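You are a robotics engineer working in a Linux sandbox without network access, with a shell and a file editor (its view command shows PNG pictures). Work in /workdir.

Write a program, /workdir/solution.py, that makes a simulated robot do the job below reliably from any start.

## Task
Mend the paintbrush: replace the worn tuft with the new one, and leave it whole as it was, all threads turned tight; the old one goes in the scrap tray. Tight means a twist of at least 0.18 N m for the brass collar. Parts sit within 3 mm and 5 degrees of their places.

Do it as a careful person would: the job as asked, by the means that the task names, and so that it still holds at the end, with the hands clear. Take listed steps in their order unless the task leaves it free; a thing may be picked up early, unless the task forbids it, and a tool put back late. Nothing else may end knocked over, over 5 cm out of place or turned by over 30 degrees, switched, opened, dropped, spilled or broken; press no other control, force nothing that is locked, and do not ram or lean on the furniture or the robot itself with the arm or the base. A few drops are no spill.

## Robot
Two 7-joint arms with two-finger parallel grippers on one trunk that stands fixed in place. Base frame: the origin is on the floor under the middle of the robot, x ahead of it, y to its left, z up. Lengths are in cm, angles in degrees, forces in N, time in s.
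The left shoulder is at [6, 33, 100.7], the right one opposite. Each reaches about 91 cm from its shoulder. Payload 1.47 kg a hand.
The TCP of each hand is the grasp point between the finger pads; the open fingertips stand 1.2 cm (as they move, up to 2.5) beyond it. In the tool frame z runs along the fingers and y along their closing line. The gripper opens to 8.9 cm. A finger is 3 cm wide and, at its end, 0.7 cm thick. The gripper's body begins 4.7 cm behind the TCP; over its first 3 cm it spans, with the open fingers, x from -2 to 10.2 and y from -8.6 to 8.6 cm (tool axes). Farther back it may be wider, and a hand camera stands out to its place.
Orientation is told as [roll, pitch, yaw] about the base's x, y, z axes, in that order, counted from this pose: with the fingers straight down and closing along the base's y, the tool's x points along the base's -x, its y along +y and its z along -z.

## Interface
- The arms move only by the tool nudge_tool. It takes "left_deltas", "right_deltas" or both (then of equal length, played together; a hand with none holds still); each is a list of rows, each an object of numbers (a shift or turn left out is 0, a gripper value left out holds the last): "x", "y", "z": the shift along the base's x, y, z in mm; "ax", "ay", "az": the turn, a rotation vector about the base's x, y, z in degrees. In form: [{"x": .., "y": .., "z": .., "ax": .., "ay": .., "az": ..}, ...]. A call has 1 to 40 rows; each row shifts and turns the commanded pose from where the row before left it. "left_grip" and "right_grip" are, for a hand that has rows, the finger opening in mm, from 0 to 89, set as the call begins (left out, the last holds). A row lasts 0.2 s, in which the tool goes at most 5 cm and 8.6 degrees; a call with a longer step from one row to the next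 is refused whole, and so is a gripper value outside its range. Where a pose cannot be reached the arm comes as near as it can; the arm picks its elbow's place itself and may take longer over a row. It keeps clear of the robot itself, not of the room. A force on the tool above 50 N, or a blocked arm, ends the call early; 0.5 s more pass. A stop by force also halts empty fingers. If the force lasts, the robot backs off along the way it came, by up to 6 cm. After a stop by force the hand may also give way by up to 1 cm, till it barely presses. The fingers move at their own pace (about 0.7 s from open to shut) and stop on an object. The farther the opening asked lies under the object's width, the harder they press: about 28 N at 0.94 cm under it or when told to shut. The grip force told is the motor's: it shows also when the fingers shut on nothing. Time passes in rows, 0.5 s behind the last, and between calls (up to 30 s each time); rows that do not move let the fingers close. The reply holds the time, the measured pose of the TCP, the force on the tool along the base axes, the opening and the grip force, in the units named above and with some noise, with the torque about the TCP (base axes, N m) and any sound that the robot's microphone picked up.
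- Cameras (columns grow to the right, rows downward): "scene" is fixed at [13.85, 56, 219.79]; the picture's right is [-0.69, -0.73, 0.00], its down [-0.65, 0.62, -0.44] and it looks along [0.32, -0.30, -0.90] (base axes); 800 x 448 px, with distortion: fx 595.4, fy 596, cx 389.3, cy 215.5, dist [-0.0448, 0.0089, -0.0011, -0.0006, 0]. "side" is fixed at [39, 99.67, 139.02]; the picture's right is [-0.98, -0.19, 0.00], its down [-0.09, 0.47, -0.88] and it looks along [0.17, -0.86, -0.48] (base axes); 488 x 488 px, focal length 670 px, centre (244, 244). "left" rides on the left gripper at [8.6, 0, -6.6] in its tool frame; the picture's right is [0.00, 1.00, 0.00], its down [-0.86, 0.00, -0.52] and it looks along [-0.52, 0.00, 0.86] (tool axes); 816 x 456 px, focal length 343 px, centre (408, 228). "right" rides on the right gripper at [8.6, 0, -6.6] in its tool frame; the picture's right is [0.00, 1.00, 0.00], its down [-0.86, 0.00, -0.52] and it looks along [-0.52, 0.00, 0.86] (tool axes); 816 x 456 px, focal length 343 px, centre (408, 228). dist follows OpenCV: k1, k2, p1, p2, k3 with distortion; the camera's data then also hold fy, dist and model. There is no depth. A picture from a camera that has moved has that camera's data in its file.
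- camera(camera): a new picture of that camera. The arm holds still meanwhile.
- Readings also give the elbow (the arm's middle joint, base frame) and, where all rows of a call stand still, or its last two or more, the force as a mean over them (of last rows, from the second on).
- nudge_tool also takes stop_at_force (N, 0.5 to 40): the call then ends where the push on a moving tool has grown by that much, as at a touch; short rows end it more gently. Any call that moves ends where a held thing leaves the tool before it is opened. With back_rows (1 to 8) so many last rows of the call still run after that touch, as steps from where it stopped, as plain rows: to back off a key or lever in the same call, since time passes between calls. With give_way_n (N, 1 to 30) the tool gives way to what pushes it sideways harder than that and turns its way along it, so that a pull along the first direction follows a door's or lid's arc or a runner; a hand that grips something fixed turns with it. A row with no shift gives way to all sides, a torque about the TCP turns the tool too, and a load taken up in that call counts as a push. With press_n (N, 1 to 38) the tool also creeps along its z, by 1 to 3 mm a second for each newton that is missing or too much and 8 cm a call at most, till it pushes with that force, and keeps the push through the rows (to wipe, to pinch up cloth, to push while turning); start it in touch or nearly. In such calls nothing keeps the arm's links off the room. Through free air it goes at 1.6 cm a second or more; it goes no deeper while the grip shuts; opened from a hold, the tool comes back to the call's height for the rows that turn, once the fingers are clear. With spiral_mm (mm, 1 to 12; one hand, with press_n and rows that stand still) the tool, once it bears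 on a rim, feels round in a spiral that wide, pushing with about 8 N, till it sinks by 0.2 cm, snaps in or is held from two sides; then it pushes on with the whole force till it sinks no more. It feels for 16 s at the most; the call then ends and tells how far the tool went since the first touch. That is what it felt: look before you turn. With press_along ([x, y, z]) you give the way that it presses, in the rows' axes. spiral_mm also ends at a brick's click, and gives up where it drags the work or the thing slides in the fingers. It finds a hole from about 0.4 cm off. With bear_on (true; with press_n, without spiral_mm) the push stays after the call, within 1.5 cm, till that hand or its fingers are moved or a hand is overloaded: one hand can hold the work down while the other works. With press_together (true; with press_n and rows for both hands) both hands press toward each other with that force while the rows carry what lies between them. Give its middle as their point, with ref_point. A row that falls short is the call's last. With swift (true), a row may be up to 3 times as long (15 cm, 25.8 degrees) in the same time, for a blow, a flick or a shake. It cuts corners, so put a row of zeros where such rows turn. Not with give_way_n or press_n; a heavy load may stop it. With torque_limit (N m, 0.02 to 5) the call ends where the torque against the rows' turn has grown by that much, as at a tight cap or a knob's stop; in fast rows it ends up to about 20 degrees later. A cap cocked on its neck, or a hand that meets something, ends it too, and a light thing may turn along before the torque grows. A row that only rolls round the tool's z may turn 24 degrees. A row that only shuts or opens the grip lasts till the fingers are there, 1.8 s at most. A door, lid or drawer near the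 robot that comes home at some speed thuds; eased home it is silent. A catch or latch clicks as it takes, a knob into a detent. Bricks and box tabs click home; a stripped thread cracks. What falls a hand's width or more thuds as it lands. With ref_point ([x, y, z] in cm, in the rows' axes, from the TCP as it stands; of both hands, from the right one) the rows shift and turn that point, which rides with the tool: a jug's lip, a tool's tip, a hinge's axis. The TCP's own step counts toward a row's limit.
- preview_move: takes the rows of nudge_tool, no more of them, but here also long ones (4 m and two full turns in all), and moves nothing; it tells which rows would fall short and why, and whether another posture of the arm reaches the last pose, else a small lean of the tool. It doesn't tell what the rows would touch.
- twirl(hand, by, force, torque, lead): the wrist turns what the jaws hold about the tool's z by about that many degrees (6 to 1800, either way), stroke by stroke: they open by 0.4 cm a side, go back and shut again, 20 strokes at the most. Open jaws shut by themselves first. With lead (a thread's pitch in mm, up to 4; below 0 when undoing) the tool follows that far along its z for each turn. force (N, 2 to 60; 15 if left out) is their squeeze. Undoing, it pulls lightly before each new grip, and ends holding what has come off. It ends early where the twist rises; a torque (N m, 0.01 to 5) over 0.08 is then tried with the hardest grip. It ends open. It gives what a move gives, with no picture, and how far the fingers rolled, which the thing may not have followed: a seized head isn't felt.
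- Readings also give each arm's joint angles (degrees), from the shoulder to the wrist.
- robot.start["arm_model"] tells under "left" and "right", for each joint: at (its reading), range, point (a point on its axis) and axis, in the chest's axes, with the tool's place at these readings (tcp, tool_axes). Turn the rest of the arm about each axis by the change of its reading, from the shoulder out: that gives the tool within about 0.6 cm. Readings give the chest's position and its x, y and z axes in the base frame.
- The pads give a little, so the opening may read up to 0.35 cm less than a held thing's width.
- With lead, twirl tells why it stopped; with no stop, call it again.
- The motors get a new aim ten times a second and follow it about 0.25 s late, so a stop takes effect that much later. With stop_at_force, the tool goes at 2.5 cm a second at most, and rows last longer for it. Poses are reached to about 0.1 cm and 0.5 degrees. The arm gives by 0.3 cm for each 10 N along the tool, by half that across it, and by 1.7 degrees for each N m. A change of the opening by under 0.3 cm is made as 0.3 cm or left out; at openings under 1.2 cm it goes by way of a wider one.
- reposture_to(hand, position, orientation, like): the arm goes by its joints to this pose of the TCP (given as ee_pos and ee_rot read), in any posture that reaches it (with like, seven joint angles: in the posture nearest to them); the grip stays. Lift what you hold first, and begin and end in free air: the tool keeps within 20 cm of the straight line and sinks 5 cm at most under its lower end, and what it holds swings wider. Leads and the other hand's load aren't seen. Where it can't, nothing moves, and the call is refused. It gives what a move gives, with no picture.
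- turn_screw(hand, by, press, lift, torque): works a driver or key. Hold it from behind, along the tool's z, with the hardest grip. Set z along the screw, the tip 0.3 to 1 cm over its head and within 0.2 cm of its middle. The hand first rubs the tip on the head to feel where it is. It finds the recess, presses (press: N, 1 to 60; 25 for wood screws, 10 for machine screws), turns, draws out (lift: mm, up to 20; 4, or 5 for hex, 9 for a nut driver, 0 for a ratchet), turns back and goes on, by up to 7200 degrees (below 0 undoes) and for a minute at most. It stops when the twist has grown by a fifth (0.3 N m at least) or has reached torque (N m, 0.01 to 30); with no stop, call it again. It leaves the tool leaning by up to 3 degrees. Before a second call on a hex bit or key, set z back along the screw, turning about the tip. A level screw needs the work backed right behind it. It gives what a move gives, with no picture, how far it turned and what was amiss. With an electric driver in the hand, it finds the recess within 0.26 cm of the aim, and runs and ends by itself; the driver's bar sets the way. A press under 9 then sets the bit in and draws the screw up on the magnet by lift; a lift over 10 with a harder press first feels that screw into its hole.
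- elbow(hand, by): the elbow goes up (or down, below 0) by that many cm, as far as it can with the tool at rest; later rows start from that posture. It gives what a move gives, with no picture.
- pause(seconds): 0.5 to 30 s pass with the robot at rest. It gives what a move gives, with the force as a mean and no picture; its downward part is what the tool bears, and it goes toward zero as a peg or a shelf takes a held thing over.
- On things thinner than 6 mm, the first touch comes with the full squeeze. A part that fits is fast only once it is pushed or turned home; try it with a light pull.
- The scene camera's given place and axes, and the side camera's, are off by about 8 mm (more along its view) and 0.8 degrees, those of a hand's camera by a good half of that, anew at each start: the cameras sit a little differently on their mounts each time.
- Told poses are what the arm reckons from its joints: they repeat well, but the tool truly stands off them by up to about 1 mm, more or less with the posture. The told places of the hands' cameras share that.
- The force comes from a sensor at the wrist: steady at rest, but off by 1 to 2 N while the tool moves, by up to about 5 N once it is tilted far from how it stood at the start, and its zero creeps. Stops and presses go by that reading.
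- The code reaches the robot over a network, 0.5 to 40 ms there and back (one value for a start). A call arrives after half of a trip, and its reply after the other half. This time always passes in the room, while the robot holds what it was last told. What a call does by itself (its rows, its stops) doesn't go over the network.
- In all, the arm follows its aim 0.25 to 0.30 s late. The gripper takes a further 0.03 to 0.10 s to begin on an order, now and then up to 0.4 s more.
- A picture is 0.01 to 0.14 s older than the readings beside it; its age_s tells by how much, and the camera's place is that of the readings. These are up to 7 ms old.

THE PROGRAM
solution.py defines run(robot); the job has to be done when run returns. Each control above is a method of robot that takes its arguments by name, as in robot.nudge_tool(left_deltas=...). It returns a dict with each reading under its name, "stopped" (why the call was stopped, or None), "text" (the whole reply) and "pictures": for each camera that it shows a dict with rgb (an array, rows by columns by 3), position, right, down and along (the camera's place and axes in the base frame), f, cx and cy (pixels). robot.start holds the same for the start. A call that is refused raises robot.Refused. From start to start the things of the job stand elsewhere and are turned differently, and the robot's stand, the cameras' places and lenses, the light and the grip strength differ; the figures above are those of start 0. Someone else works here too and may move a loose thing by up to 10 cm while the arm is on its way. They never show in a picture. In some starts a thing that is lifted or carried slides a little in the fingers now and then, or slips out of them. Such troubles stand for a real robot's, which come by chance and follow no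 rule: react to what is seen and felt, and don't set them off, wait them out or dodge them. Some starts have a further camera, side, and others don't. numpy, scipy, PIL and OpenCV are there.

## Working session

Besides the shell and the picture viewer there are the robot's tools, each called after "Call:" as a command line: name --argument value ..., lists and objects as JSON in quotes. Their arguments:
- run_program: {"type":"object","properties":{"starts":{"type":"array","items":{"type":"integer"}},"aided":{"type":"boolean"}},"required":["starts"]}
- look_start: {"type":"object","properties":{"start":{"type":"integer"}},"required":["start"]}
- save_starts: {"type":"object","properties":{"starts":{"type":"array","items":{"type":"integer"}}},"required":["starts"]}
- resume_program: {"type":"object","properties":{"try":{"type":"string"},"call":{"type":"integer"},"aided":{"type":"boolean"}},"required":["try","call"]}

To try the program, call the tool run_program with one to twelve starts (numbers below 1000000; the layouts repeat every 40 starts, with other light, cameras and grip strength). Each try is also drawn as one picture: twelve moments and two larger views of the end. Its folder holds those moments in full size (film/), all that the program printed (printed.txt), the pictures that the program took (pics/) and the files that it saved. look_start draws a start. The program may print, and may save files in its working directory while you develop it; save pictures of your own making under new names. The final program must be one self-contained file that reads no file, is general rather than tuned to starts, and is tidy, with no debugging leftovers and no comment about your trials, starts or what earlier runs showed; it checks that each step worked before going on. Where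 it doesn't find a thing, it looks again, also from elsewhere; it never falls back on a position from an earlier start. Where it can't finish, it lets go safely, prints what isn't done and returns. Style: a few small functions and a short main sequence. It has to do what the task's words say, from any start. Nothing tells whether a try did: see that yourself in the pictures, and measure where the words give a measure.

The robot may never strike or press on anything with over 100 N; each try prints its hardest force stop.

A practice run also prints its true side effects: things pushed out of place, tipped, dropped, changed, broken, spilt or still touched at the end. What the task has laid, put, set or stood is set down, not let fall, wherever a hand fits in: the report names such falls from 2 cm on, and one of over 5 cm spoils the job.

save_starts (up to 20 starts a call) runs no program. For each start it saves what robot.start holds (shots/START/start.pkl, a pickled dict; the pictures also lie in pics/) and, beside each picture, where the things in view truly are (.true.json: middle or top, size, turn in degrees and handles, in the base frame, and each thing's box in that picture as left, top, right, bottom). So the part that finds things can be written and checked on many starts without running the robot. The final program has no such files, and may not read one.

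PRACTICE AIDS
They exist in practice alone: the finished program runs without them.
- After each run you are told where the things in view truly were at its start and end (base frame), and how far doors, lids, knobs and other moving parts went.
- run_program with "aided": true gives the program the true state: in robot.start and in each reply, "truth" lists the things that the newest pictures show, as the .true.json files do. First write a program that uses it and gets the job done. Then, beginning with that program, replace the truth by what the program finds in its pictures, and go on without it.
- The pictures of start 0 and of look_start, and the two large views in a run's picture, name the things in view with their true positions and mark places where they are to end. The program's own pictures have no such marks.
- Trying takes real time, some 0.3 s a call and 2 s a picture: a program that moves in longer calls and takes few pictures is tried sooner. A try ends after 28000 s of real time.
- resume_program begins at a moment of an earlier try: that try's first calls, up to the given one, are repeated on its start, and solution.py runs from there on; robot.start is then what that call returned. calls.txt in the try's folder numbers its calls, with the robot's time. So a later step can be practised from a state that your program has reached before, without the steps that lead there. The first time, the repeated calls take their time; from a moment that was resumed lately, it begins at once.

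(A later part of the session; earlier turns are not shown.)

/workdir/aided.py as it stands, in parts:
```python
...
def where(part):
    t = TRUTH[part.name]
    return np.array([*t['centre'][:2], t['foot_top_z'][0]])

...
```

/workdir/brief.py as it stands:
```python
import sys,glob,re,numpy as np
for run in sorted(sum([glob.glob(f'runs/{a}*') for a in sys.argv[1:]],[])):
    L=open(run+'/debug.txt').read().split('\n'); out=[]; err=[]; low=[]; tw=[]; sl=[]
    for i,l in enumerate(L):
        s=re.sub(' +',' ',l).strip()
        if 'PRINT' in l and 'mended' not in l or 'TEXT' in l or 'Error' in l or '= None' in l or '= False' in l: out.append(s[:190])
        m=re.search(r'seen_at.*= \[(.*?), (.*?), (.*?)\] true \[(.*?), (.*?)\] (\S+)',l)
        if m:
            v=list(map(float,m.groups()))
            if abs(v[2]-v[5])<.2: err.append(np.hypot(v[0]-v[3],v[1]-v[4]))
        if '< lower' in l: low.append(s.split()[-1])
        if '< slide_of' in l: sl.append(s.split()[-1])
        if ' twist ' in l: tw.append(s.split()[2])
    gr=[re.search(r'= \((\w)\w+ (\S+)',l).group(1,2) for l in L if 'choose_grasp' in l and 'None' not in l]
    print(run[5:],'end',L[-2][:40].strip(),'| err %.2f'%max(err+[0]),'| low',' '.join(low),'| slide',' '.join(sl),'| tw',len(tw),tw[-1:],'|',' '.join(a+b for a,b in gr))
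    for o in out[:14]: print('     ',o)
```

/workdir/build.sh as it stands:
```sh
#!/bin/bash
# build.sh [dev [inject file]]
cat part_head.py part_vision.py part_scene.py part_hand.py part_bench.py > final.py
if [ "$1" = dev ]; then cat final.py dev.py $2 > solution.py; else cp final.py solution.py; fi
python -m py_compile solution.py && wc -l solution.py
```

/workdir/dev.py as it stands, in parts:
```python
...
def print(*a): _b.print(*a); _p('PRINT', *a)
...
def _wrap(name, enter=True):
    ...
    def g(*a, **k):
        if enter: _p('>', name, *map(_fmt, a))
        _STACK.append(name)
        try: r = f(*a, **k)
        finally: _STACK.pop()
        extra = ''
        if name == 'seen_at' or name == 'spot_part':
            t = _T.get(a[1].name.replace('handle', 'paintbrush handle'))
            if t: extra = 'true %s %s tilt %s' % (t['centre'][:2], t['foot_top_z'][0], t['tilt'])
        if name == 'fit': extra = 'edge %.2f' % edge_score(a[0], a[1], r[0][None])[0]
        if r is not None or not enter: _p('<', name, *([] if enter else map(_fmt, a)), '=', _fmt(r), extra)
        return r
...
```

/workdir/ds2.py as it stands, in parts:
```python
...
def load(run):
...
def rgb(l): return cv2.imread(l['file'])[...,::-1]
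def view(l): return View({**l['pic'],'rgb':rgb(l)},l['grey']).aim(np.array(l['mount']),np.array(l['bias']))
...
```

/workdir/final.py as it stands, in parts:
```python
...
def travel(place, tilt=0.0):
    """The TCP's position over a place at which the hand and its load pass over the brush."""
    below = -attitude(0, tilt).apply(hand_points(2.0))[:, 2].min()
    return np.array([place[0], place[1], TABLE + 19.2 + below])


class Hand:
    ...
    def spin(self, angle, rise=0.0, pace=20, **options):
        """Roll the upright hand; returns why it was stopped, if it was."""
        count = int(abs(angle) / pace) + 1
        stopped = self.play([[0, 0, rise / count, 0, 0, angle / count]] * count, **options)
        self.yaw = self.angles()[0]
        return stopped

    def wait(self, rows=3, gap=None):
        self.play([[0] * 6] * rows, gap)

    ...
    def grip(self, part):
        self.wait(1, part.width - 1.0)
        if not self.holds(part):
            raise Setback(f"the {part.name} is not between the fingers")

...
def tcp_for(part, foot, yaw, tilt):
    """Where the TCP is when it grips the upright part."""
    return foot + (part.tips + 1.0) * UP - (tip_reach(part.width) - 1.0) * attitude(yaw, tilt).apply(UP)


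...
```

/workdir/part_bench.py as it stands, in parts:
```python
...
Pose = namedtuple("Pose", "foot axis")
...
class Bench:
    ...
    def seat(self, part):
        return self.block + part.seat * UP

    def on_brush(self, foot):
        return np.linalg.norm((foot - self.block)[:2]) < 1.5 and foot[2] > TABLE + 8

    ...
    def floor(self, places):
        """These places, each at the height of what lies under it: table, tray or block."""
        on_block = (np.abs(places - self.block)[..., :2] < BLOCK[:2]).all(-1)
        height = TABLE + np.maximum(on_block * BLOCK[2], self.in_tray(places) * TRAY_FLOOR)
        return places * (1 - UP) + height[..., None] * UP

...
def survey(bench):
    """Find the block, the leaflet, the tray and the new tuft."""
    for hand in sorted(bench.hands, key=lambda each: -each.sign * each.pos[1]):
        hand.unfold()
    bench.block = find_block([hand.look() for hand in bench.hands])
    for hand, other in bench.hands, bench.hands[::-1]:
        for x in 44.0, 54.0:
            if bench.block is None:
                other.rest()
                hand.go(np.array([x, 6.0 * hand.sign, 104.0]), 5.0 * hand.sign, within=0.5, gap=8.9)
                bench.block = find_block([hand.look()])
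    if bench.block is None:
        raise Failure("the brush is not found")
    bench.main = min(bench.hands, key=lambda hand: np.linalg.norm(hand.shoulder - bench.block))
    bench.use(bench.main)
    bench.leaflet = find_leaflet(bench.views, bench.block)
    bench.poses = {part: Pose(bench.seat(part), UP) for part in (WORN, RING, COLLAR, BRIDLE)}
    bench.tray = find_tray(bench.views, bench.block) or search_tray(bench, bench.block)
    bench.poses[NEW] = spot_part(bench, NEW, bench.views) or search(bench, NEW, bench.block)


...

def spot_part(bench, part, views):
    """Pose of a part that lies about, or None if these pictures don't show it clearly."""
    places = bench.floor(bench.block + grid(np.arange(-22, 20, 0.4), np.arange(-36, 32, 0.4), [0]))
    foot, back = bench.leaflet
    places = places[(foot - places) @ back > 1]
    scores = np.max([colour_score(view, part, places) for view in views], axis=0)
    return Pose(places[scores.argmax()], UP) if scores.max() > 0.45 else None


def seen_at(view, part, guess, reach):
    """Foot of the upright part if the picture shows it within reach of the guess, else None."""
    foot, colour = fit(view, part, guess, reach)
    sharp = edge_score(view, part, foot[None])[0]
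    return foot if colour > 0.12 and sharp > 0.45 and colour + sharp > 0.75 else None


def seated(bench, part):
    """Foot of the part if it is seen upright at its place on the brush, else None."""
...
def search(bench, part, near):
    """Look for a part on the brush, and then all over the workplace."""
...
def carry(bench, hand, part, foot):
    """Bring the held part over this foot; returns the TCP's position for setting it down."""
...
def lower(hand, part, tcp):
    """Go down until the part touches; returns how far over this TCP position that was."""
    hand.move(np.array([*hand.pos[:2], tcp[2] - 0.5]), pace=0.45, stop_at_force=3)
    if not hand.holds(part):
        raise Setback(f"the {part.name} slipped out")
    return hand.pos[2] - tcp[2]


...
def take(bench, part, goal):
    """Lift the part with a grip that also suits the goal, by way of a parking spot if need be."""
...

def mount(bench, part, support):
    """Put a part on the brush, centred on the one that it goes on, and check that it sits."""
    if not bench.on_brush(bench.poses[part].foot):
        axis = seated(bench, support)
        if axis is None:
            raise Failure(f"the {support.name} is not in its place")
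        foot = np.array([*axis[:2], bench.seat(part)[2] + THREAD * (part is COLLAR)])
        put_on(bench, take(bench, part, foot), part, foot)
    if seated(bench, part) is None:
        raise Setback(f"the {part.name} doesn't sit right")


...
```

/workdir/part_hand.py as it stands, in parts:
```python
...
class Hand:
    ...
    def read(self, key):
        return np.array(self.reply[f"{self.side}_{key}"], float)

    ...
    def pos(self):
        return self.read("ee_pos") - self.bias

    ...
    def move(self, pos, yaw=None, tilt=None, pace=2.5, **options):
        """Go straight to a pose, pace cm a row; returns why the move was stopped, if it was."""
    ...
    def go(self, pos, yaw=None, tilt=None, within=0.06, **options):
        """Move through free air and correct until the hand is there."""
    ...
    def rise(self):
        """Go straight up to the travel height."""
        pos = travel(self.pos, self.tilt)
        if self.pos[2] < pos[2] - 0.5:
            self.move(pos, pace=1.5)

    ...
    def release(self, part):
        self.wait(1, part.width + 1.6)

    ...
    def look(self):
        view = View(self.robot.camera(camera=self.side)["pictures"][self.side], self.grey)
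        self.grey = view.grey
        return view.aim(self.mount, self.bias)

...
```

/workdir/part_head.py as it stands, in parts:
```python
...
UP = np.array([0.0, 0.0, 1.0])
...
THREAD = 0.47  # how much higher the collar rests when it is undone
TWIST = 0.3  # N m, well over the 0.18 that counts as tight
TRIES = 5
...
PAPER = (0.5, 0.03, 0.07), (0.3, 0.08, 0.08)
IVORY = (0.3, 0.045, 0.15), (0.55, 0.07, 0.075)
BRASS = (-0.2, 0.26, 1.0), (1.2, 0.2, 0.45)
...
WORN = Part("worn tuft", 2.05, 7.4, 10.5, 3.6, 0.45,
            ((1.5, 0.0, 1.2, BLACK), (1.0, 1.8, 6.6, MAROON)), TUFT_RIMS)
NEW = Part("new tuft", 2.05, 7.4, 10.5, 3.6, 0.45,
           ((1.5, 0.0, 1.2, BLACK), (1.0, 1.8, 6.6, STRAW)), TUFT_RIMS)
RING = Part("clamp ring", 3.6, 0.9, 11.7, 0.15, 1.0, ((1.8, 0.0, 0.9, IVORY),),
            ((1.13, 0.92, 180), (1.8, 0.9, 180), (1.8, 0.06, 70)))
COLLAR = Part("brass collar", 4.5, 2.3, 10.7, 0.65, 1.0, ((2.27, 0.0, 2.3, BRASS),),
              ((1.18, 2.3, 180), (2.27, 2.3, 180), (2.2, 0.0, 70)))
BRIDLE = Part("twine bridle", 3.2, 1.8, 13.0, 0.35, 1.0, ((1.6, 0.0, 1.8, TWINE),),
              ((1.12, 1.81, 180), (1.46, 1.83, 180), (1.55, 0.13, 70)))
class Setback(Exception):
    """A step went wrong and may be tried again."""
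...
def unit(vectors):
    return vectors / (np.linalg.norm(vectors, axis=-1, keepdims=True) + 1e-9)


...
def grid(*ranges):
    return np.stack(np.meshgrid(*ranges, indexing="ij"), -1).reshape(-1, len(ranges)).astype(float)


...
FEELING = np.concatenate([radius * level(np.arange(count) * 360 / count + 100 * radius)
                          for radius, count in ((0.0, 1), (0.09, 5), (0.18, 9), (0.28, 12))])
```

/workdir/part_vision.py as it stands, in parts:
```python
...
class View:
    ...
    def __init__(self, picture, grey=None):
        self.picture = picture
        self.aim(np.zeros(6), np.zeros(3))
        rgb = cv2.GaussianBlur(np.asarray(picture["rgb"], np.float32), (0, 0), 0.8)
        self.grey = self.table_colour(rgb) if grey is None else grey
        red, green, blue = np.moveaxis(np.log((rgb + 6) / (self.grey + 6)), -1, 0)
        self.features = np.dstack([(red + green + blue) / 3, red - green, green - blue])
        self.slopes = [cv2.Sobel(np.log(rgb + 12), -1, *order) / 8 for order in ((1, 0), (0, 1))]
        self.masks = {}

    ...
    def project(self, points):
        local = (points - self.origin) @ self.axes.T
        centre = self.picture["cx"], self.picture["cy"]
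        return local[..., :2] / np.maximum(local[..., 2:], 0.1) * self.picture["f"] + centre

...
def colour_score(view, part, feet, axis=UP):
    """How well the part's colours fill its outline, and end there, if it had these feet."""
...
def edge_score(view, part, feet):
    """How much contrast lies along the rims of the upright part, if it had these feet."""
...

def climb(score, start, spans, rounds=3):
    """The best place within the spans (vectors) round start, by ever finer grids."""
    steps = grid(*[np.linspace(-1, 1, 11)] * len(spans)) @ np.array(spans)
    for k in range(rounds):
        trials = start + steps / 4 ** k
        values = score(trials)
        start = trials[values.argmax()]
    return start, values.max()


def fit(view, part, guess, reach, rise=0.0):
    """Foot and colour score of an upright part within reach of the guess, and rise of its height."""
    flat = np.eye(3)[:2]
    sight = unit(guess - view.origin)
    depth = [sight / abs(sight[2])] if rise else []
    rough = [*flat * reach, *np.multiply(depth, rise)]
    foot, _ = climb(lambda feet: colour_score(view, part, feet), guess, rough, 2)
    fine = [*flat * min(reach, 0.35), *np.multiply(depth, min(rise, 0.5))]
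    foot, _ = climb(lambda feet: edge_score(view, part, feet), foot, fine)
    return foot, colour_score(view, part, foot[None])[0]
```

```bash
cd /workdir && for r in 62 48 70 79; do grep -n -A14 'mount  new tuft' runs/017_start$r/debug.txt | cut -c1-170 | grep -v '< fit' | head -12; grep calibrate runs/017_start$r/debug.txt | cut -c1-150; done
```

```text
43: 213.6  > mount  new tuft handle
45- 215.9    < seen_at  handle [59.97, 0.92, 83.9] 0.60 = [60.12, 1.04, 83.9] true [60.0, 1.0] 74.6 tilt 0
46- 215.9    < choose_grasp  new tuft [60.12, 1.04, 84.5] = (right 0 -21.27) 
47- 215.9    > pick  new tuft (right 0 -21.27)
48- 232.3      < calibrate (   ) [59.97, 0.92, 74.0] = ([-0.08, 0.13, 0.77, 0.0, 0.0, -0.01] [60.14, 1.08, 74.0]) 
50- 238.6      < seen_at  new tuft [57.57, -25.08, 74.0] 1.20 = [57.86, -25.18, 74.0] true [57.8, -25.0] 74.0 tilt 0
52- 247.3      < seen_at  new tuft [57.86, -25.18, 74.0] 1.20 = [57.71, -25.08, 74.0] true [57.8, -25.0] 74.0 tilt 0
53- 254.6    > put_on  right new tuft [60.12, 1.04, 84.5]
54- 264.2      < lower right new tuft [60.12, 1.04, 90.6] = 0.82 
55- 267.7      < lower right new tuft [60.12, 1.04, 90.6] = 0.81 
56- 271.9      < lower right new tuft [60.12, 1.04, 90.6] = 0.81 
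57- 274.6      < lower right new tuft [60.12, 1.04, 90.6] = 0.80 
  16.6    < calibrate (   ) [60.0, 1.0, 74.0] = ([0.15, 0.05, -0.4, -0.0, 0.0, -0.0] [59.97, 0.92, 74.0]) 
 232.3      < calibrate (   ) [59.97, 0.92, 74.0] = ([-0.08, 0.13, 0.77, 0.0, 0.0, -0.01] [60.14, 1.08, 74.0]) 
43: 213.8  > mount  new tuft handle
45- 215.8    < seen_at  handle [64.98, -4.08, 83.9] 0.60 = [65.06, -3.96, 83.9] true [65.0, -4.0] 74.6 tilt 0
46- 215.8    < choose_grasp  new tuft [65.06, -3.96, 84.5] = (right 0 -278.60) 
47- 215.8    > pick  new tuft (right 0 -278.60)
49- 224.4      < seen_at  new tuft [59.38, -12.08, 74.0] 1.20 = [59.43, -12.23, 74.0] true [59.4, -12.2] 74.0 tilt 0
51- 231.9      < seen_at  new tuft [59.43, -12.23, 74.0] 1.20 = [59.43, -12.3, 74.0] true [59.4, -12.2] 74.0 tilt 0
52- 239.3    > put_on  right new tuft [65.06, -3.96, 84.5]
53- 253.7      < lower right new tuft [65.06, -3.96, 90.6] = 0.82 
54- 258.1      < lower right new tuft [65.06, -3.96, 90.6] = 0.83 
55- 262.3      < lower right new tuft [65.06, -3.96, 90.6] = 0.84 
56- 265.4      < lower right new tuft [65.06, -3.96, 90.6] = 0.03 
  18.3    < calibrate (   ) [65.0, -4.5, 74.0] = ([0.18, 0.16, 0.46, -0.0, 0.0, -0.01] [64.98, -4.08, 74.0]) 
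43: 211.8  > mount  new tuft handle
45- 214.1    < seen_at  handle [59.9, -9.09, 83.9] 0.60 = [59.99, -9.12, 83.9] true [60.0, -9.0] 74.6 tilt 0
46- 214.1    < choose_grasp  new tuft [59.99, -9.12, 84.5] = (right 0 -144.23) 
47- 214.1    > pick  new tuft (right 0 -144.23)
49- 219.1      < seen_at  new tuft [66.3, -3.89, 74.0] 1.20 = [66.28, -3.85, 74.0] true [66.3, -3.8] 74.0 tilt 0
51- 224.9      < seen_at  new tuft [66.28, -3.85, 74.0] 1.20 = [66.17, -3.92, 74.0] true [66.3, -3.8] 74.0 tilt 0
52- 233.6    > put_on  right new tuft [59.99, -9.12, 84.5]
53- 244.8      < lower right new tuft [59.99, -9.12, 90.6] = 0.79 
54- 249.6      < lower right new tuft [59.99, -9.12, 90.6] = 0.04 
56- 253.2    < seen_at  new tuft [59.9, -9.09, 84.5] 0.60 = [59.94, -9.11, 84.5] true [60.0, -9.0] 84.5 tilt 0
57- 253.2  > mount  clamp ring new tuft
  16.3    < calibrate (   ) [60.0, -8.5, 74.0] = ([0.29, -0.17, -0.35, 0.0, 0.0, 0.01] [59.9, -9.09, 74.0]) 
43: 208.8  > mount  new tuft handle
45- 210.9    < seen_at  handle [64.96, 0.96, 83.9] 0.60 = [64.95, 0.96, 83.9] true [65.0, 1.0] 74.6 tilt 0
46- 210.9    < choose_grasp  new tuft [64.95, 0.96, 84.5] = (right -12 -257.59) 
47- 210.9    > pick  new tuft (right -12 -257.59)
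48- 228.1      < calibrate (   ) [64.96, 0.96, 74.0] = ([-0.01, -0.2, -0.05, -0.0, 0.0, -0.01] [65.06, 0.92, 74.0]) 
50- 230.4      < seen_at  new tuft [68.96, -7.04, 74.0] 1.20 = [69.0, -6.96, 74.0] true [69.0, -6.9] 74.0 tilt 0
52- 236.1      < seen_at  new tuft [69.0, -6.96, 74.0] 1.20 = [68.91, -6.91, 74.0] true [69.0, -6.9] 74.0 tilt 0
53- 244.1    > put_on  right new tuft [64.95, 0.96, 84.5]
54- 247.1  PRINT Trying again: the right hand doesn't reach [64.6  1.  95.9].
55- 247.1  > recover  new tuft
56- 247.1    > put_down  right new tuft parking
57- 264.1      < lower right new tuft [51.65, -15.99, 80.07] = 0.03 
  16.1    < calibrate (   ) [64.5, 1.0, 74.0] = ([-0.06, -0.46, -0.45, 0.0, -0.01, 0.01] [64.96, 0.96, 74.0]) 
 228.1      < calibrate (   ) [64.96, 0.96, 74.0] = ([-0.01, -0.2, -0.05, -0.0, 0.0, -0.01] [65.06, 0.92, 74.0]) 
```

```bash
cd /workdir && python - <<'EOF'
import re
def sub(f,a,b,n=1):
    s=open(f).read(); assert s.count(a)>=1,(f,a); open(f,'w').write(s.replace(a,b) if n==0 else s.replace(a,b,n))
sub('part_head.py','IVORY = (0.3, 0.045, 0.15), (0.55, 0.07, 0.075)','IVORY = (0.35, 0.03, 0.125), (0.65, 0.085, 0.08)')
sub('part_vision.py','''        self.slopes =''','''        self.features[(rgb.max(-1) > 248) & (rgb.min(-1) > 185)] = PAPER[0]  # glare has no hue
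        self.slopes =''')
sub('part_vision.py','''def fit(view, part, guess, reach, rise=0.0):
    """Foot and colour score of an upright part within reach of the guess, and rise of its height."""
    flat = np.eye(3)[:2]
    sight = unit(guess - view.origin)
    depth = [sight / abs(sight[2])] if rise else []
    rough = [*flat * reach, *np.multiply(depth, rise)]
    foot, _ = climb(lambda feet: colour_score(view, part, feet), guess, rough, 2)
    fine = [*flat * min(reach, 0.35), *np.multiply(depth, min(rise, 0.5))]
    foot, _ = climb(lambda feet: edge_score(view, part, feet), foot, fine)
    return foot, colour_score(view, part, foot[None])[0]
''','''def fit(view, part, guess, reach):
    """Foot, colour score and edge score of the best fit of an upright part near the guess."""
    foot, _ = climb(lambda feet: colour_score(view, part, feet), guess, reach, 2)
    foot, sharp = climb(lambda feet: edge_score(view, part, feet), foot, 0.35, 3)
    return foot, colour_score(view, part, foot[None])[0], sharp
''')
sub('part_vision.py','''def climb(score, start, spans, rounds=3):
    """The best place within the spans (vectors) round start, by ever finer grids."""
    steps = grid(*[np.linspace(-1, 1, 11)] * len(spans)) @ np.array(spans)
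''','''def climb(score, start, reach, rounds):
    """The best place within reach of start and level with it, by ever finer grids."""
    steps = reach * grid(np.linspace(-1, 1, 11), np.linspace(-1, 1, 11), [0])
''')
sub('part_bench.py','''    foot, colour = fit(view, part, guess, reach)
    sharp = edge_score(view, part, foot[None])[0]
''','''    foot, colour, sharp = fit(view, part, guess, reach)
''')
sub('dev.py',"""        if name == 'fit': extra = 'edge %.2f' % edge_score(a[0], a[1], r[0][None])[0]\n""","")
EOF
./build.sh dev; cat > t4.py <<'EOF'
# scores of true parts, and the best false candidates, over all recorded views
from ds2 import *
import sys,pickle
from multiprocessing import Pool
parts={p.name:p for p in (WORN,NEW,RING,COLLAR,BRIDLE)}
def job(run):
    L=load(os.path.basename(run)); out=[]
    txt=open(run+'/debug.txt').read()
    import re
    m=re.search(r'calibrate.*\] \[(.*?), (.*?), 74',txt)
    if not m: return out
    block=np.array([float(m[1]),float(m[2]),74.])
    m=re.search(r'find_leaflet.*= \((\[.*?\]) (\[.*?\])',txt); lf,lb=np.array(eval(m[1])),np.array(eval(m[2]))
    places=block+grid(np.arange(-22,20,.4),np.arange(-36,36,.4),[0]); places=places[(lf-places)@lb>1]
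    for l in L[6::3]:
        v=view(l)
        for n,p in parts.items():
            t=l['truth'].get(n); s=colour_score(v,p,places)
            if t and abs(t['foot_top_z'][0]-74)<.1:
                foot=np.array([*t['centre'][:2],74.]); near=np.linalg.norm(places-foot,axis=1)<1.5
                px=v.project(foot+p.height/2*UP)
                if near.any() and 40<px[0]<776 and 30<px[1]<426:
                    c=places[near][s[near].argmax()]; f,col,sh=fit(v,p,c,.6)
                    out.append((l['run'],l['t'],n,True,s[near].max(),col,sh,np.linalg.norm(foot-v.origin),*(f-block)[:2]))
                s=np.where(near,0,s)
            c=places[s.argmax()]; f,col,sh=fit(v,p,c,.6)
            out.append((l['run'],l['t'],n,False,s.max(),col,sh,np.linalg.norm(c-v.origin),*(f-block)[:2]))
    return out
R=sum(Pool(8).map(job,sorted(sum([glob.glob(f'runs/{a}*') for a in sys.argv[1:]],[]))),[])
pickle.dump(R,open('t4.pkl','wb'))
for n in parts:
    T=np.array([r[4:] for r in R if r[2]==n and r[3]]).reshape(-1,6); F=[r for r in R if r[2]==n and not r[3]]
    print(n,len(T),len(F))
    if len(T): print('  true pct 5/25/50: grid',np.percentile(T[:,0],[5,25,50]).round(2),'col',np.percentile(T[:,1],[5,25,50]).round(2),'sharp',np.percentile(T[:,2],[5,25,50]).round(2))
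    ok=[r for r in F if r[4]>.3 and r[5]>.12 and r[6]>.45 and r[5]+r[6]>.75]
    print('  false passing',len(ok))
    for r in sorted(ok,key=lambda r:-r[5]-r[6])[:6]: print('    ',r[0],r[1],*np.round(r[4:],2))
EOF
nproc; time python t4.py 015 016 017
```

```text
918 solution.py
2
worn tuft 0 233
  false passing 117
     017_start72 218.1 0.59 0.6 0.72 30.25 -5.67 17.25
     017_start46 211.3 0.57 0.57 0.74 28.65 -5.42 16.59
     017_start79 230.4 0.5 0.52 0.78 44.73 -1.91 17.43
     017_start52 429.2 0.44 0.49 0.8 37.42 -5.37 18.78
     017_start66 228.5 0.46 0.53 0.77 26.69 -8.58 16.41
     017_start52 312.5 0.51 0.51 0.78 33.78 -5.49 18.76
new tuft 95 233
  true pct 5/25/50: grid [0.14 0.58 0.64] col [0.09 0.59 0.65] sharp [0.43 0.67 0.71]
  false passing 34
     017_start72 231.7 0.45 0.72 0.77 43.19 4.25 -15.17
     017_start41 228.1 0.48 0.71 0.76 46.62 6.07 -20.47
     016_start31 235.0 0.33 0.72 0.69 41.13 9.18 -22.62
     017_start62 189.1 0.3 0.66 0.73 37.21 -2.27 -26.01
     016_start16 214.6 0.36 0.6 0.63 36.97 9.03 2.34
     017_start41 26.7 0.32 0.51 0.65 37.06 5.72 -20.97
clamp ring 53 233
  true pct 5/25/50: grid [0.75 0.85 0.9 ] col [0.72 0.84 0.91] sharp [0.71 0.77 0.81]
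  false passing 5
     017_start72 231.7 0.45 0.6 0.64 43.48 -13.17 -17.86
     017_start79 155.4 0.6 0.48 0.49 41.38 10.33 4.36
     017_start70 155.9 0.61 0.48 0.5 41.55 10.4 4.95
     016_start3 280.4 0.6 0.49 0.48 40.94 10.12 4.84
     016_start3 156.7 0.61 0.49 0.48 40.97 10.6 4.06
brass collar 100 233
  true pct 5/25/50: grid [0.3  0.74 0.8 ] col [0.29 0.75 0.79] sharp [0.73 0.77 0.78]
  false passing 95
     017_start59 255.8 0.43 0.87 0.8 39.78 -7.93 13.19
     017_start59 248.0 0.43 0.87 0.81 39.93 -7.92 13.21
     017_start66 254.0 0.45 0.88 0.79 32.86 0.39 -12.03
     017_start59 224.8 0.41 0.88 0.78 28.3 -7.9 13.19
     017_start66 189.8 0.43 0.89 0.77 32.86 0.39 -11.97
     017_start66 283.5 0.35 0.83 0.79 32.12 0.24 -12.0
twine bridle 90 233
  true pct 5/25/50: grid [0.59 0.69 0.77] col [0.55 0.64 0.73] sharp [0.68 0.72 0.74]
  false passing 69
     016_start29 284.5 0.31 0.89 0.69 15.93 -10.97 0.02
     017_start70 421.4 0.67 0.61 0.46 36.85 4.92 0.02
     017_start46 415.4 0.63 0.6 0.46 37.58 5.01 0.01
     017_start46 26.3 0.58 0.58 0.47 47.54 9.08 -32.94
     015_start17 52.0 0.57 0.58 0.46 46.85 9.14 -33.12
     017_start46 249.6 0.57 0.54 0.49 46.88 9.57 -33.46
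real	3m7.647s
user	5m51.981s
sys	0m7.010s
```

```bash
cd /workdir && cat > t5.py <<'EOF'
import pickle,json,glob,re,numpy as np
R=pickle.load(open('t4.pkl','rb')); spots={}
for run in {r[0] for r in R}:
    L=json.load(open(f'runs/{run}/log.json')); m=re.search(r'calibrate.*\] \[(.*?), (.*?), 74',open(f'runs/{run}/debug.txt').read()); b=np.array([float(m[1]),float(m[2])])
    for l in L:
        for n,t in l['truth'].items():
            if t['foot_top_z'][0]<75: spots.setdefault((run,n),[]).append(t['centre'][:2]-b)
for n in sorted({r[2] for r in R}):
    F=[r for r in R if r[2]==n and not r[3] and np.linalg.norm(np.array(spots.get((r[0],n),[[99,99]]))-r[8:10],axis=1).min()>1.8 and r[4]>.3]
    print(n,len(F))
    for r in sorted(F,key=lambda r:-r[6])[:5]: print('    ',r[0],r[1],*np.round(r[4:],2))
EOF
python t5.py
```

```text
Traceback (most recent call last):
  File "/workdir/t5.py", line 7, in <module>
    if t['foot_top_z'][0]<75: spots.setdefault((run,n),[]).append(t['centre'][:2]-b)
       ~^^^^^^^^^^^^^^
KeyError: 'foot_top_z'
```

```bash
cd /workdir && sed -i "s/if t\['foot_top_z'\]\[0\]<75/if t.get('foot_top_z',[99])[0]<75/" t5.py && python t5.py
```

```text
brass collar 161
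     017_start62 189.1 0.42 0.35 0.62 42.81 10.51 3.53
     017_start54 186.1 0.45 0.44 0.61 52.36 12.25 8.44
     017_start79 267.8 0.46 0.42 0.61 51.2 13.83 9.59
     016_start16 190.3 0.4 0.38 0.6 40.51 8.93 3.79
     015_start17 187.9 0.41 0.37 0.6 39.86 8.64 4.04
clamp ring 200
     017_start70 155.9 0.61 0.48 0.5 41.55 10.4 4.95
     017_start79 155.4 0.6 0.48 0.49 41.38 10.33 4.36
     016_start3 280.4 0.6 0.49 0.48 40.94 10.12 4.84
     016_start3 156.7 0.61 0.49 0.48 40.97 10.6 4.06
     016_start15 274.2 0.41 0.28 0.42 31.64 3.87 2.26
new tuft 20
     017_start72 276.3 0.4 0.25 0.69 31.87 4.86 -0.96
     016_start37 283.6 0.41 0.26 0.68 31.65 5.3 0.29
     016_start37 259.2 0.4 0.25 0.67 31.55 4.5 -1.57
     017_start62 349.5 0.4 0.27 0.66 30.9 4.43 0.51
     016_start15 238.7 0.46 0.22 0.65 31.6 4.32 0.35
twine bridle 227
     017_start79 221.9 0.61 0.45 0.55 57.92 9.51 -33.38
     017_start66 413.3 0.58 0.41 0.55 49.14 9.36 -33.16
     016_start31 151.0 0.56 0.39 0.52 47.56 9.28 -33.36
     016_start3 184.6 0.6 0.41 0.52 58.96 9.03 -33.01
     017_start79 185.6 0.61 0.47 0.52 58.93 9.3 -33.43
worn tuft 10
     016_start29 186.5 0.46 0.32 0.68 42.23 10.59 5.45
     016_start16 190.3 0.38 0.2 0.66 41.91 10.09 5.21
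     016_start15 185.8 0.4 0.31 0.66 42.12 10.84 4.59
     017_start59 188.4 0.32 0.29 0.66 43.07 11.56 4.76
     015_start17 187.9 0.32 0.22 0.64 41.27 10.56 3.99
```

```bash
cd /workdir && cat > ed.py <<'EOF'
def sub(f,a,b,n=1):
    s=open(f).read(); assert s.count(a)>=1,(f,a); open(f,'w').write(s.replace(a,b) if n==0 else s.replace(a,b,n))
def func(f,name,new):
    """replace a top-level function"""
    import re
    s=open(f).read(); m=re.search(r'^def %s\(.*?(?=\n\n\n|\n\Z)'%name,s,re.S|re.M); assert m,name
    open(f,'w').write(s[:m.start()]+new.strip('\n')+s[m.end():] if new else s[:m.start()]+s[m.end()+3:])
EOF
python - <<'EOF'
from ed import *
B='part_bench.py'
func(B,'spot_part','''
def spot_part(bench, part, views):
    """Pose of a part that stands about, or None if these pictures don't show it clearly."""
    places = bench.floor(bench.block + grid(np.arange(-22, 20, 0.4), np.arange(-36, 32, 0.4), [0]))
    foot, back = bench.leaflet
    places = places[(foot - places) @ back > 1]
    for view in views:
        scores = colour_score(view, part, places)
        while scores.max() > 0.35:
            best = places[scores.argmax()]
            foot = seen_at(view, part, best, 0.6, sure=1.12)
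            if foot is not None:
                return Pose(foot, UP)
            scores[np.linalg.norm(places - best, axis=1) < 3] = 0
    return None
''')
func(B,'seen_at','''
def seen_at(view, part, guess, reach, sure=0.75):
    """Foot of the upright part if the picture shows it within reach of the guess, else None."""
    foot, colour, sharp = fit(view, part, guess, reach)
    return foot if colour > 0.12 and sharp > 0.45 and colour + sharp > sure else None
''')
func(B,'put_on','''
def put_on(bench, hand, part, support):
    """Lower the held part on to the brush, feeling round for the way in where it lands on a rim."""
    foot = bench.seat(part) + THREAD * (part is COLLAR) * UP
    tcp = carry(bench, hand, part, foot)
    seen = seen_at(hand.look(), support, bench.seat(support), 0.6)
    if seen is None:
        raise Setback(f"the {support.name} is not in its place")
    tcp += (seen - bench.seat(support)) / 2
    for offset in FEELING:
        hand.go(np.array([*(tcp + offset)[:2], hand.pos[2]]), within=0.04)
        if lower(hand, part, tcp) < part.snag:
            break
        hand.move(hand.pos + 0.4 * UP)
    else:
        raise Setback(f"the {part.name} doesn't go on")
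    hand.release(part)
    hand.rise()
    bench.poses[part] = Pose(foot, UP)
''')
func(B,'mount','''
def mount(bench, part, support):
    """Put a part on the brush, centred on the one that it goes on, and check that it sits."""
    if not bench.on_brush(bench.poses[part].foot):
        put_on(bench, take(bench, part, bench.seat(part)), part, support)
    if seated(bench, part) is None:
        raise Setback(f"the {part.name} doesn't sit right")
''')
sub('part_hand.py',"< 63.3","< 63.3 - 0.08 * abs(tilt)")
sub('part_head.py',"((0.0, 1), (0.09, 5), (0.18, 9), (0.28, 12))","((0.0, 1), (0.1, 5), (0.2, 10), (0.32, 15))")
EOF
./build.sh dev
```

```text
926 solution.py
```

Call:
run_program --starts '[54,62]' --aided true

```text
start 54: the program ran to its end; ended at 474 s after 312 calls; force stops 0; side effects: none; picture: runs/018_start54/film.png
truly, at the start (base frame, cm): new tuft middle [58.5, -14.4, 77.7], turned 121.0 degrees; twine bridle middle [65.0, 1.0, 87.9], turned -90.0 degrees; brass collar middle [65.0, 1.0, 85.8], turned -90.0 degrees; worn tuft middle [65.0, 1.0, 88.2], turned -90.0 degrees; scrap tray top [54.8, 15.8, 74.4], turned -123.0 degrees; scrap tray middle [54.8, 15.8, 75.3], turned -123.0 degrees; paintbrush handle middle [65.0, 1.0, 79.9], turned -90.0 degrees; madder red t-shirt middle [53.2, 50.4, 76.6], its own corners (two of the hem, then the upper outer ends) [[55.0, 49.7, 74.1], [51.6, 55.5, 74.1], [49.4, 59.1, 74.5], [59.8, 43.1, 74.1]], the middle of its top edge [53.1, 61.9, 74.1], 24% lying open
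truly, at the end (base frame, cm): new tuft middle [65.0, 1.0, 88.2], turned 139.0 degrees; twine bridle middle [65.1, 0.9, 87.9], turned -103.0 degrees; brass collar middle [65.0, 1.0, 85.8], turned 88.0 degrees; worn tuft middle [54.6, 16.6, 78.1], turned 30.0 degrees; scrap tray top [54.8, 15.8, 74.4], turned -123.0 degrees; madder red t-shirt middle [53.2, 50.4, 76.6], its own corners (two of the hem, then the upper outer ends) [[55.0, 49.7, 74.1], [51.6, 55.5, 74.1], [49.4, 59.1, 74.5], [59.8, 43.1, 74.1]], the middle of its top edge [53.1, 61.9, 74.1], 24% lying open; brush stock middle [56.1, -43.0, 75.1], turned -90.0 degrees; locking peg middle [69.1, -45.1, 76.5], turned -90.0 degrees; locking peg middle [69.1, -36.9, 76.5], turned -90.0 degrees; short cane middle [73.7, -49.2, 77.8], turned -90.0 degrees; short cane middle [73.7, -45.1, 77.8], turned -90.0 degrees; short cane middle [73.7, -41.0, 77.8], turned -90.0 degrees; short cane middle [73.7, -36.9, 77.8], turned -90.0 degrees; short cane middle [73.7, -32.8, 77.8], turned -90.0 degrees; brush yoke middle [57.0, -78.0, 74.5], turned -87.0 degrees; scrap tray middle [54.8, 15.8, 75.3], turned -123.0 degrees
The brush is mended.

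start 62: the program ran to its end; ended at 510 s after 326 calls; force stops 0; side effects: none; picture: runs/018_start62/film.png
truly, at the start (base frame, cm): new tuft middle [57.8, -25.0, 77.7], turned 107.0 degrees; twine bridle middle [60.0, 1.0, 87.9], turned -90.0 degrees; brass collar middle [60.0, 1.0, 85.8], turned -90.0 degrees; worn tuft middle [60.0, 1.0, 88.2], turned -90.0 degrees; scrap tray top [57.1, 18.2, 74.4], turned -114.0 degrees; paintbrush handle middle [60.0, 1.0, 79.9], turned -90.0 degrees; scrap tray middle [57.1, 18.2, 75.3], turned -114.0 degrees; locking peg middle [64.1, -36.9, 76.5], turned -90.0 degrees; short cane middle [68.7, -32.8, 77.8], turned -90.0 degrees; brush stock middle [51.1, -43.0, 75.1], turned -90.0 degrees; short cane middle [68.7, -36.9, 77.8], turned -90.0 degrees
truly, at the end (base frame, cm): new tuft middle [60.0, 1.0, 88.2], turned 125.0 degrees; twine bridle middle [59.9, 1.0, 87.9], turned -90.0 degrees; brass collar middle [60.0, 1.0, 85.8], turned 59.0 degrees; worn tuft middle [57.0, 18.9, 78.1], turned -75.0 degrees; scrap tray top [57.1, 18.2, 74.4], turned -114.0 degrees; madder red t-shirt middle [48.2, 50.4, 76.6], its own corners (two of the hem, then the upper outer ends) [[50.0, 49.7, 74.1], [46.6, 55.5, 74.1], [44.4, 59.1, 74.5], [54.8, 43.1, 74.1]], the middle of its top edge [48.1, 61.9, 74.1], 24% lying open; brush stock middle [51.1, -43.0, 75.1], turned -90.0 degrees; locking peg middle [64.1, -45.1, 76.5], turned -90.0 degrees; short cane middle [68.7, -49.2, 77.8], turned -90.0 degrees; short cane middle [68.7, -45.1, 77.8], turned -90.0 degrees; locking peg middle [64.1, -36.9, 76.5], turned -90.0 degrees; short cane middle [68.7, -41.0, 77.8], turned -90.0 degrees; short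 cane middle [68.7, -36.9, 77.8], turned -90.0 degrees; short cane middle [68.7, -32.8, 77.8], turned -90.0 degrees; brush yoke middle [52.0, -78.0, 74.5], turned -87.0 degrees; rake brush leaflet middle [84.4, -60.0, 87.3], turned -90.0 degrees
Trying again: the clamp ring is not where it was.
The brush is mended.
```

```bash
cd /workdir && python brief.py 018; grep -A3 'put_on' runs/018_start62/debug.txt | cut -c1-170; grep -B8 -A8 'PRINT Trying' runs/018_start62/debug.txt | cut -c1-170
```

```text
018_start54 end 469.8  PRINT The brush is mended. | err 0.18 | low 0.16 0.05 -0.04 -0.01 -0.01 -0.10 1.44 1.39 1.37 1.29 -0.01 -0.06 | slide  | tw 13 ['0.32'] | l0 l0 l0 l-12 l0 l0 l0
018_start62 end 507.1  PRINT The brush is mended. | err 0.22 | low 0.01 0.06 -0.04 0.02 0.04 -0.03 -0.02 -0.02 | slide  | tw 27 ['0.37'] | l0 l0 l0 r0 l0 l0 l0 l0
      287.9 < seen_at clamp ring [47.98, -8.04, 74.0] 1.20 = None true [43.6, -7.6] 74.0 tilt 0
      287.9 PRINT Trying again: the clamp ring is not where it was.
 257.1    > put_on  right new tuft handle
 260.6        < fit  handle [60.03, 0.92, 83.9] 0.60 = ([60.07, 0.87, 83.9] 0.53 0.69) 
 260.6      < seen_at  handle [60.03, 0.92, 83.9] 0.60 = [60.07, 0.87, 83.9] true [60.0, 1.0] 74.6 tilt 0
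 264.9      < lower right new tuft [60.05, 0.9, 90.6] = 0.04 
--
 311.1    > put_on  left clamp ring new tuft
 315.2        < fit  new tuft [60.03, 0.92, 84.5] 0.60 = ([60.04, 0.97, 84.5] 0.38 0.75) 
 315.2      < seen_at  new tuft [60.03, 0.92, 84.5] 0.60 = [60.04, 0.97, 84.5] true [60.0, 1.0] 84.5 tilt 0
 322.0      < lower left clamp ring [60.03, 0.94, 88.28] = -0.03 
--
 347.8      > put_on  left brass collar clamp ring
 351.6          < fit  clamp ring [60.03, 0.92, 85.7] 0.60 = ([59.99, 0.89, 85.7] 0.74 0.66) 
 351.6        < seen_at  clamp ring [60.03, 0.92, 85.7] 0.60 = [59.99, 0.89, 85.7] true [60.0, 1.0] 85.7 tilt 0
 358.3        < lower left brass collar [60.01, 0.91, 88.15] = -0.02 
--
 497.1    > put_on  left twine bridle brass collar
 499.4        < fit  brass collar [60.03, 0.92, 84.7] 0.60 = ([60.0, 1.0, 84.7] 0.58 0.65) 
 499.4      < seen_at  brass collar [60.03, 0.92, 84.7] 0.60 = [60.0, 1.0, 84.7] true [60.0, 1.0] 84.7 tilt 0
 504.0      < lower left twine bridle [60.01, 0.96, 89.81] = -0.02 
 275.5    < seen_at  new tuft [60.03, 0.92, 84.5] 0.60 = [60.12, 0.86, 84.5] true [60.0, 1.0] 84.5 tilt 0
 275.5  > mount  clamp ring new tuft
 275.5    < choose_grasp  clamp ring [60.03, 0.92, 85.7] = (left 0 -14.35) 
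 275.5    > pick  clamp ring (left 0 -14.35)
 278.0        < fit  clamp ring [48.03, -8.08, 74.0] 1.20 = ([47.98, -8.04, 74.0] 0.83 0.81) 
 278.0      < seen_at  clamp ring [48.03, -8.08, 74.0] 1.20 = [47.98, -8.04, 74.0] true [48.0, -8.0] 74.0 tilt 0
 287.9        < fit  clamp ring [47.98, -8.04, 74.0] 1.20 = ([46.6, -8.24, 74.0] 0.14 0.15) 
 287.9      < seen_at  clamp ring [47.98, -8.04, 74.0] 1.20 = None true [43.6, -7.6] 74.0 tilt 0
 287.9  PRINT Trying again: the clamp ring is not where it was.
 287.9  > recover  clamp ring
 292.8    > search  clamp ring [47.98, -8.04, 74.0]
 293.5          < fit  clamp ring [43.63, -7.88, 74.0] 0.60 = ([43.56, -7.7, 74.0] 0.83 0.83) 
 293.5        < seen_at  clamp ring [43.63, -7.88, 74.0] 0.60 = [43.56, -7.7, 74.0] true [43.6, -7.6] 74.0 tilt 0
 293.5      < spot_part  clamp ring () = ([43.56, -7.7, 74.0] [0.0, 0.0, 1.0]) true [43.6, -7.6] 74.0 tilt 0
 293.5    < search = ([43.56, -7.7, 74.0] [0.0, 0.0, 1.0]) 
 293.5  > mount  clamp ring new tuft
 293.5    < choose_grasp  clamp ring [60.03, 0.92, 85.7] = (left 0 -17.30) 
```

```bash
cd /workdir && python - <<'EOF'
import json
L=json.load(open('runs/018_start62/log.json'))
for k,t in L[-1]['truth'].items():
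    if k in('brass collar','twine bridle','paintbrush handle','new tuft','clamp ring'): print(t)
EOF
grep -n 'twist\|tighten' runs/018_start62/debug.txt | cut -c1-100 | head -40; tail -5 runs/018_start62/calls.txt | cut -c1-200; grep -n 'torque_limit' runs/018_start62/calls.txt | cut -c1-60
```

```text
{'name': 'new tuft', 'centre': [60.0, 1.0, 88.2], 'size': [3.0, 3.0, 7.4], 'yaw': 125.0, 'tilt': 0, 'foot_top_z': [84.5, 91.9]}
{'name': 'twine bridle', 'centre': [59.9, 1.0, 87.9], 'size': [3.2, 3.2, 1.8], 'yaw': -90.0, 'tilt': 0, 'foot_top_z': [87.0, 88.8]}
{'name': 'brass collar', 'centre': [60.0, 1.0, 85.8], 'size': [4.6, 4.6, 2.3], 'yaw': 59.0, 'tilt': 0, 'foot_top_z': [84.7, 87.0]}
{'name': 'paintbrush handle', 'centre': [60.0, 1.0, 79.9], 'size': [3.7, 3.7, 10.7], 'yaw': -92.0, 'tilt': 0, 'foot_top_z': [74.6, 85.3]}
86: 325.8  > tighten  brass collar
102: 444.6    twist 0.02 4.59 -176.4
103: 448.7      twist 0.04 4.65 -172.4
104: 449.9      twist 0.03 4.65 -172.5
105: 450.6      twist 0.2 4.65 -174.2
106: 451.8      twist 0.17 4.65 -174.3
107: 452.5      twist 0.23 4.65 -175.9
108: 453.7      twist 0.2 4.65 -176.0
109: 454.4      twist 0.28 4.65 -177.9
110: 455.6      twist 0.29 4.65 -178.0
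111: 456.3      twist 0.35 4.65 180.0
112: 457.5      twist 0.28 4.65 179.9
113: 458.2      twist 0.33 4.65 178.2
114: 459.4      twist 0.27 4.65 178.1
115: 460.1      twist 0.29 4.59 175.9
116: 461.3      twist 0.24 4.59 175.8
117: 462.0      twist 0.25 4.59 173.9
118: 463.2      twist 0.21 4.59 173.9
119: 463.9      twist 0.2 4.56 171.9
120: 465.1      twist 0.18 4.56 171.9
121: 465.8      twist 0.11 4.56 169.6
122: 467.0      twist 0.1 4.56 169.7
123: 467.7      twist 0.1 4.51 167.6
124: 468.9      twist 0.08 4.51 167.6
125: 469.6      twist 0.27 4.48 166.0
126: 470.8      twist 0.24 4.48 165.9
127: 471.5      twist 0.45 4.48 164.3
128: 472.7      twist 0.37 4.48 164.1
129: 472.7    < twist_home left = True 
322 505.0 s nudge_tool
323 506.3 s nudge_tool
324 507.1 s nudge_tool
325 507.1 s camera
326 510.4 s nudge_tool
```

```bash
cd /workdir && cat final.py > solution.py && cat >> solution.py <<'EOF'

def run(robot):
    h=Hand(robot,'left'); block=np.array([60.03,0.92,74.])
    tcp=tcp_for(COLLAR,block+COLLAR.seat*UP,0,0)
    h.go(travel(tcp),40.0,0.0,gap=6.5); h.go(tcp); 
    def yaw(): 
        T={t['name']:t for t in robot.camera(camera='left')['truth']}
        return [T[n]['yaw'] if n in T else None for n in('brass collar','paintbrush handle')]
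    h.grip(COLLAR); h.wait(); print('grip',h.read('finger_gap'),h.read('ft_torque')[2],yaw())
    for i in range(22):
        h.spin(1.0); h.wait(); print(h.read('ee_rot')[2],h.read('finger_gap'),h.read('ft_torque')[2],yaw())
EOF
```

```text
(no output)
```

Call:
resume_program --try "018_start62" --call 325 --aided true

```text
start 62: the program ran to its end; ended at 557 s after 73 calls; force stops 0; side effects: mop collar is still touched; picture: runs/019_start62/film.png
truly, at the start (base frame, cm): new tuft middle [57.8, -25.0, 77.7], turned 107.0 degrees; twine bridle middle [60.0, 1.0, 87.9], turned -90.0 degrees; brass collar middle [60.0, 1.0, 85.8], turned -90.0 degrees; worn tuft middle [60.0, 1.0, 88.2], turned -90.0 degrees; scrap tray top [57.1, 18.2, 74.4], turned -114.0 degrees; paintbrush handle middle [60.0, 1.0, 79.9], turned -90.0 degrees; scrap tray middle [57.1, 18.2, 75.3], turned -114.0 degrees; locking peg middle [64.1, -36.9, 76.5], turned -90.0 degrees; short cane middle [68.7, -32.8, 77.8], turned -90.0 degrees; brush stock middle [51.1, -43.0, 75.1], turned -90.0 degrees; short cane middle [68.7, -36.9, 77.8], turned -90.0 degrees
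truly, at the end (base frame, cm): new tuft middle [60.0, 1.0, 88.2], turned 129.0 degrees; twine bridle middle [60.0, 1.0, 87.9], turned -72.0 degrees; brass collar middle [60.0, 1.0, 85.8], turned 77.0 degrees; worn tuft middle [57.0, 18.9, 78.1], turned -75.0 degrees; scrap tray top [57.1, 18.2, 74.4], turned -114.0 degrees; paintbrush handle middle [60.0, 1.0, 79.9], turned -88.0 degrees; scrap tray middle [57.1, 18.2, 75.3], turned -114.0 degrees; paintbrush leaflet middle [81.6, 4.6, 87.3], turned -88.0 degrees; brush stock middle [51.1, -43.0, 75.1], turned -90.0 degrees; locking peg middle [64.1, -45.1, 76.5], turned -90.0 degrees; short cane middle [68.7, -49.2, 77.8], turned -90.0 degrees; short cane middle [68.7, -45.1, 77.8], turned -90.0 degrees; locking peg middle [64.1, -36.9, 76.5], turned -90.0 degrees; short cane middle [68.7, -41.0, 77.8], turned -90.0 degrees; short cane middle [68.7, -36.9, 77.8], turned -90.0 degrees; short cane middle [68.7, -32.8, 77.8], turned -90.0 degrees
grip 4.56 0.02 [59.0, -92.0]
40.8 4.56 0.02 [60.0, -91.0]
41.8 4.56 0.02 [61.0, -90.0]
42.8 4.56 0.02 [62.0, -89.0]
43.8 4.56 0.01 [63.0, -88.0]
44.6 4.56 -0.06 [64.0, -88.0]
45.7 4.51 -0.06 [64.0, -88.0]
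46.5 4.51 -0.06 [64.0, -88.0]
47.6 4.48 -0.04 [64.0, -88.0]
48.2 4.48 -0.19 [64.0, -88.0]
49.3 4.48 -0.26 [65.0, -88.0]
50.4 4.48 -0.23 [66.0, -88.0]
51.5 4.48 -0.21 [67.0, -88.0]
52.4 4.48 -0.19 [68.0, -88.0]
53.4 4.48 -0.17 [69.0, -88.0]
54.4 4.48 -0.15 [70.0, -88.0]
55.7 4.48 -0.14 [71.0, -88.0]
56.5 4.48 -0.12 [72.0, -88.0]
57.7 4.48 -0.1 [73.0, -88.0]
58.6 4.48 -0.09 [74.0, -88.0]
59.6 4.48 -0.08 [75.0, -88.0]
60.5 4.48 -0.07 [76.0, -88.0]
61.9 4.48 -0.05 [77.0, -88.0]
```

```bash
cd /workdir && sed -i 's/^TWIST = 0.3 /TWIST = 0.34 /' part_head.py && ./build.sh dev
```

```text
926 solution.py
```

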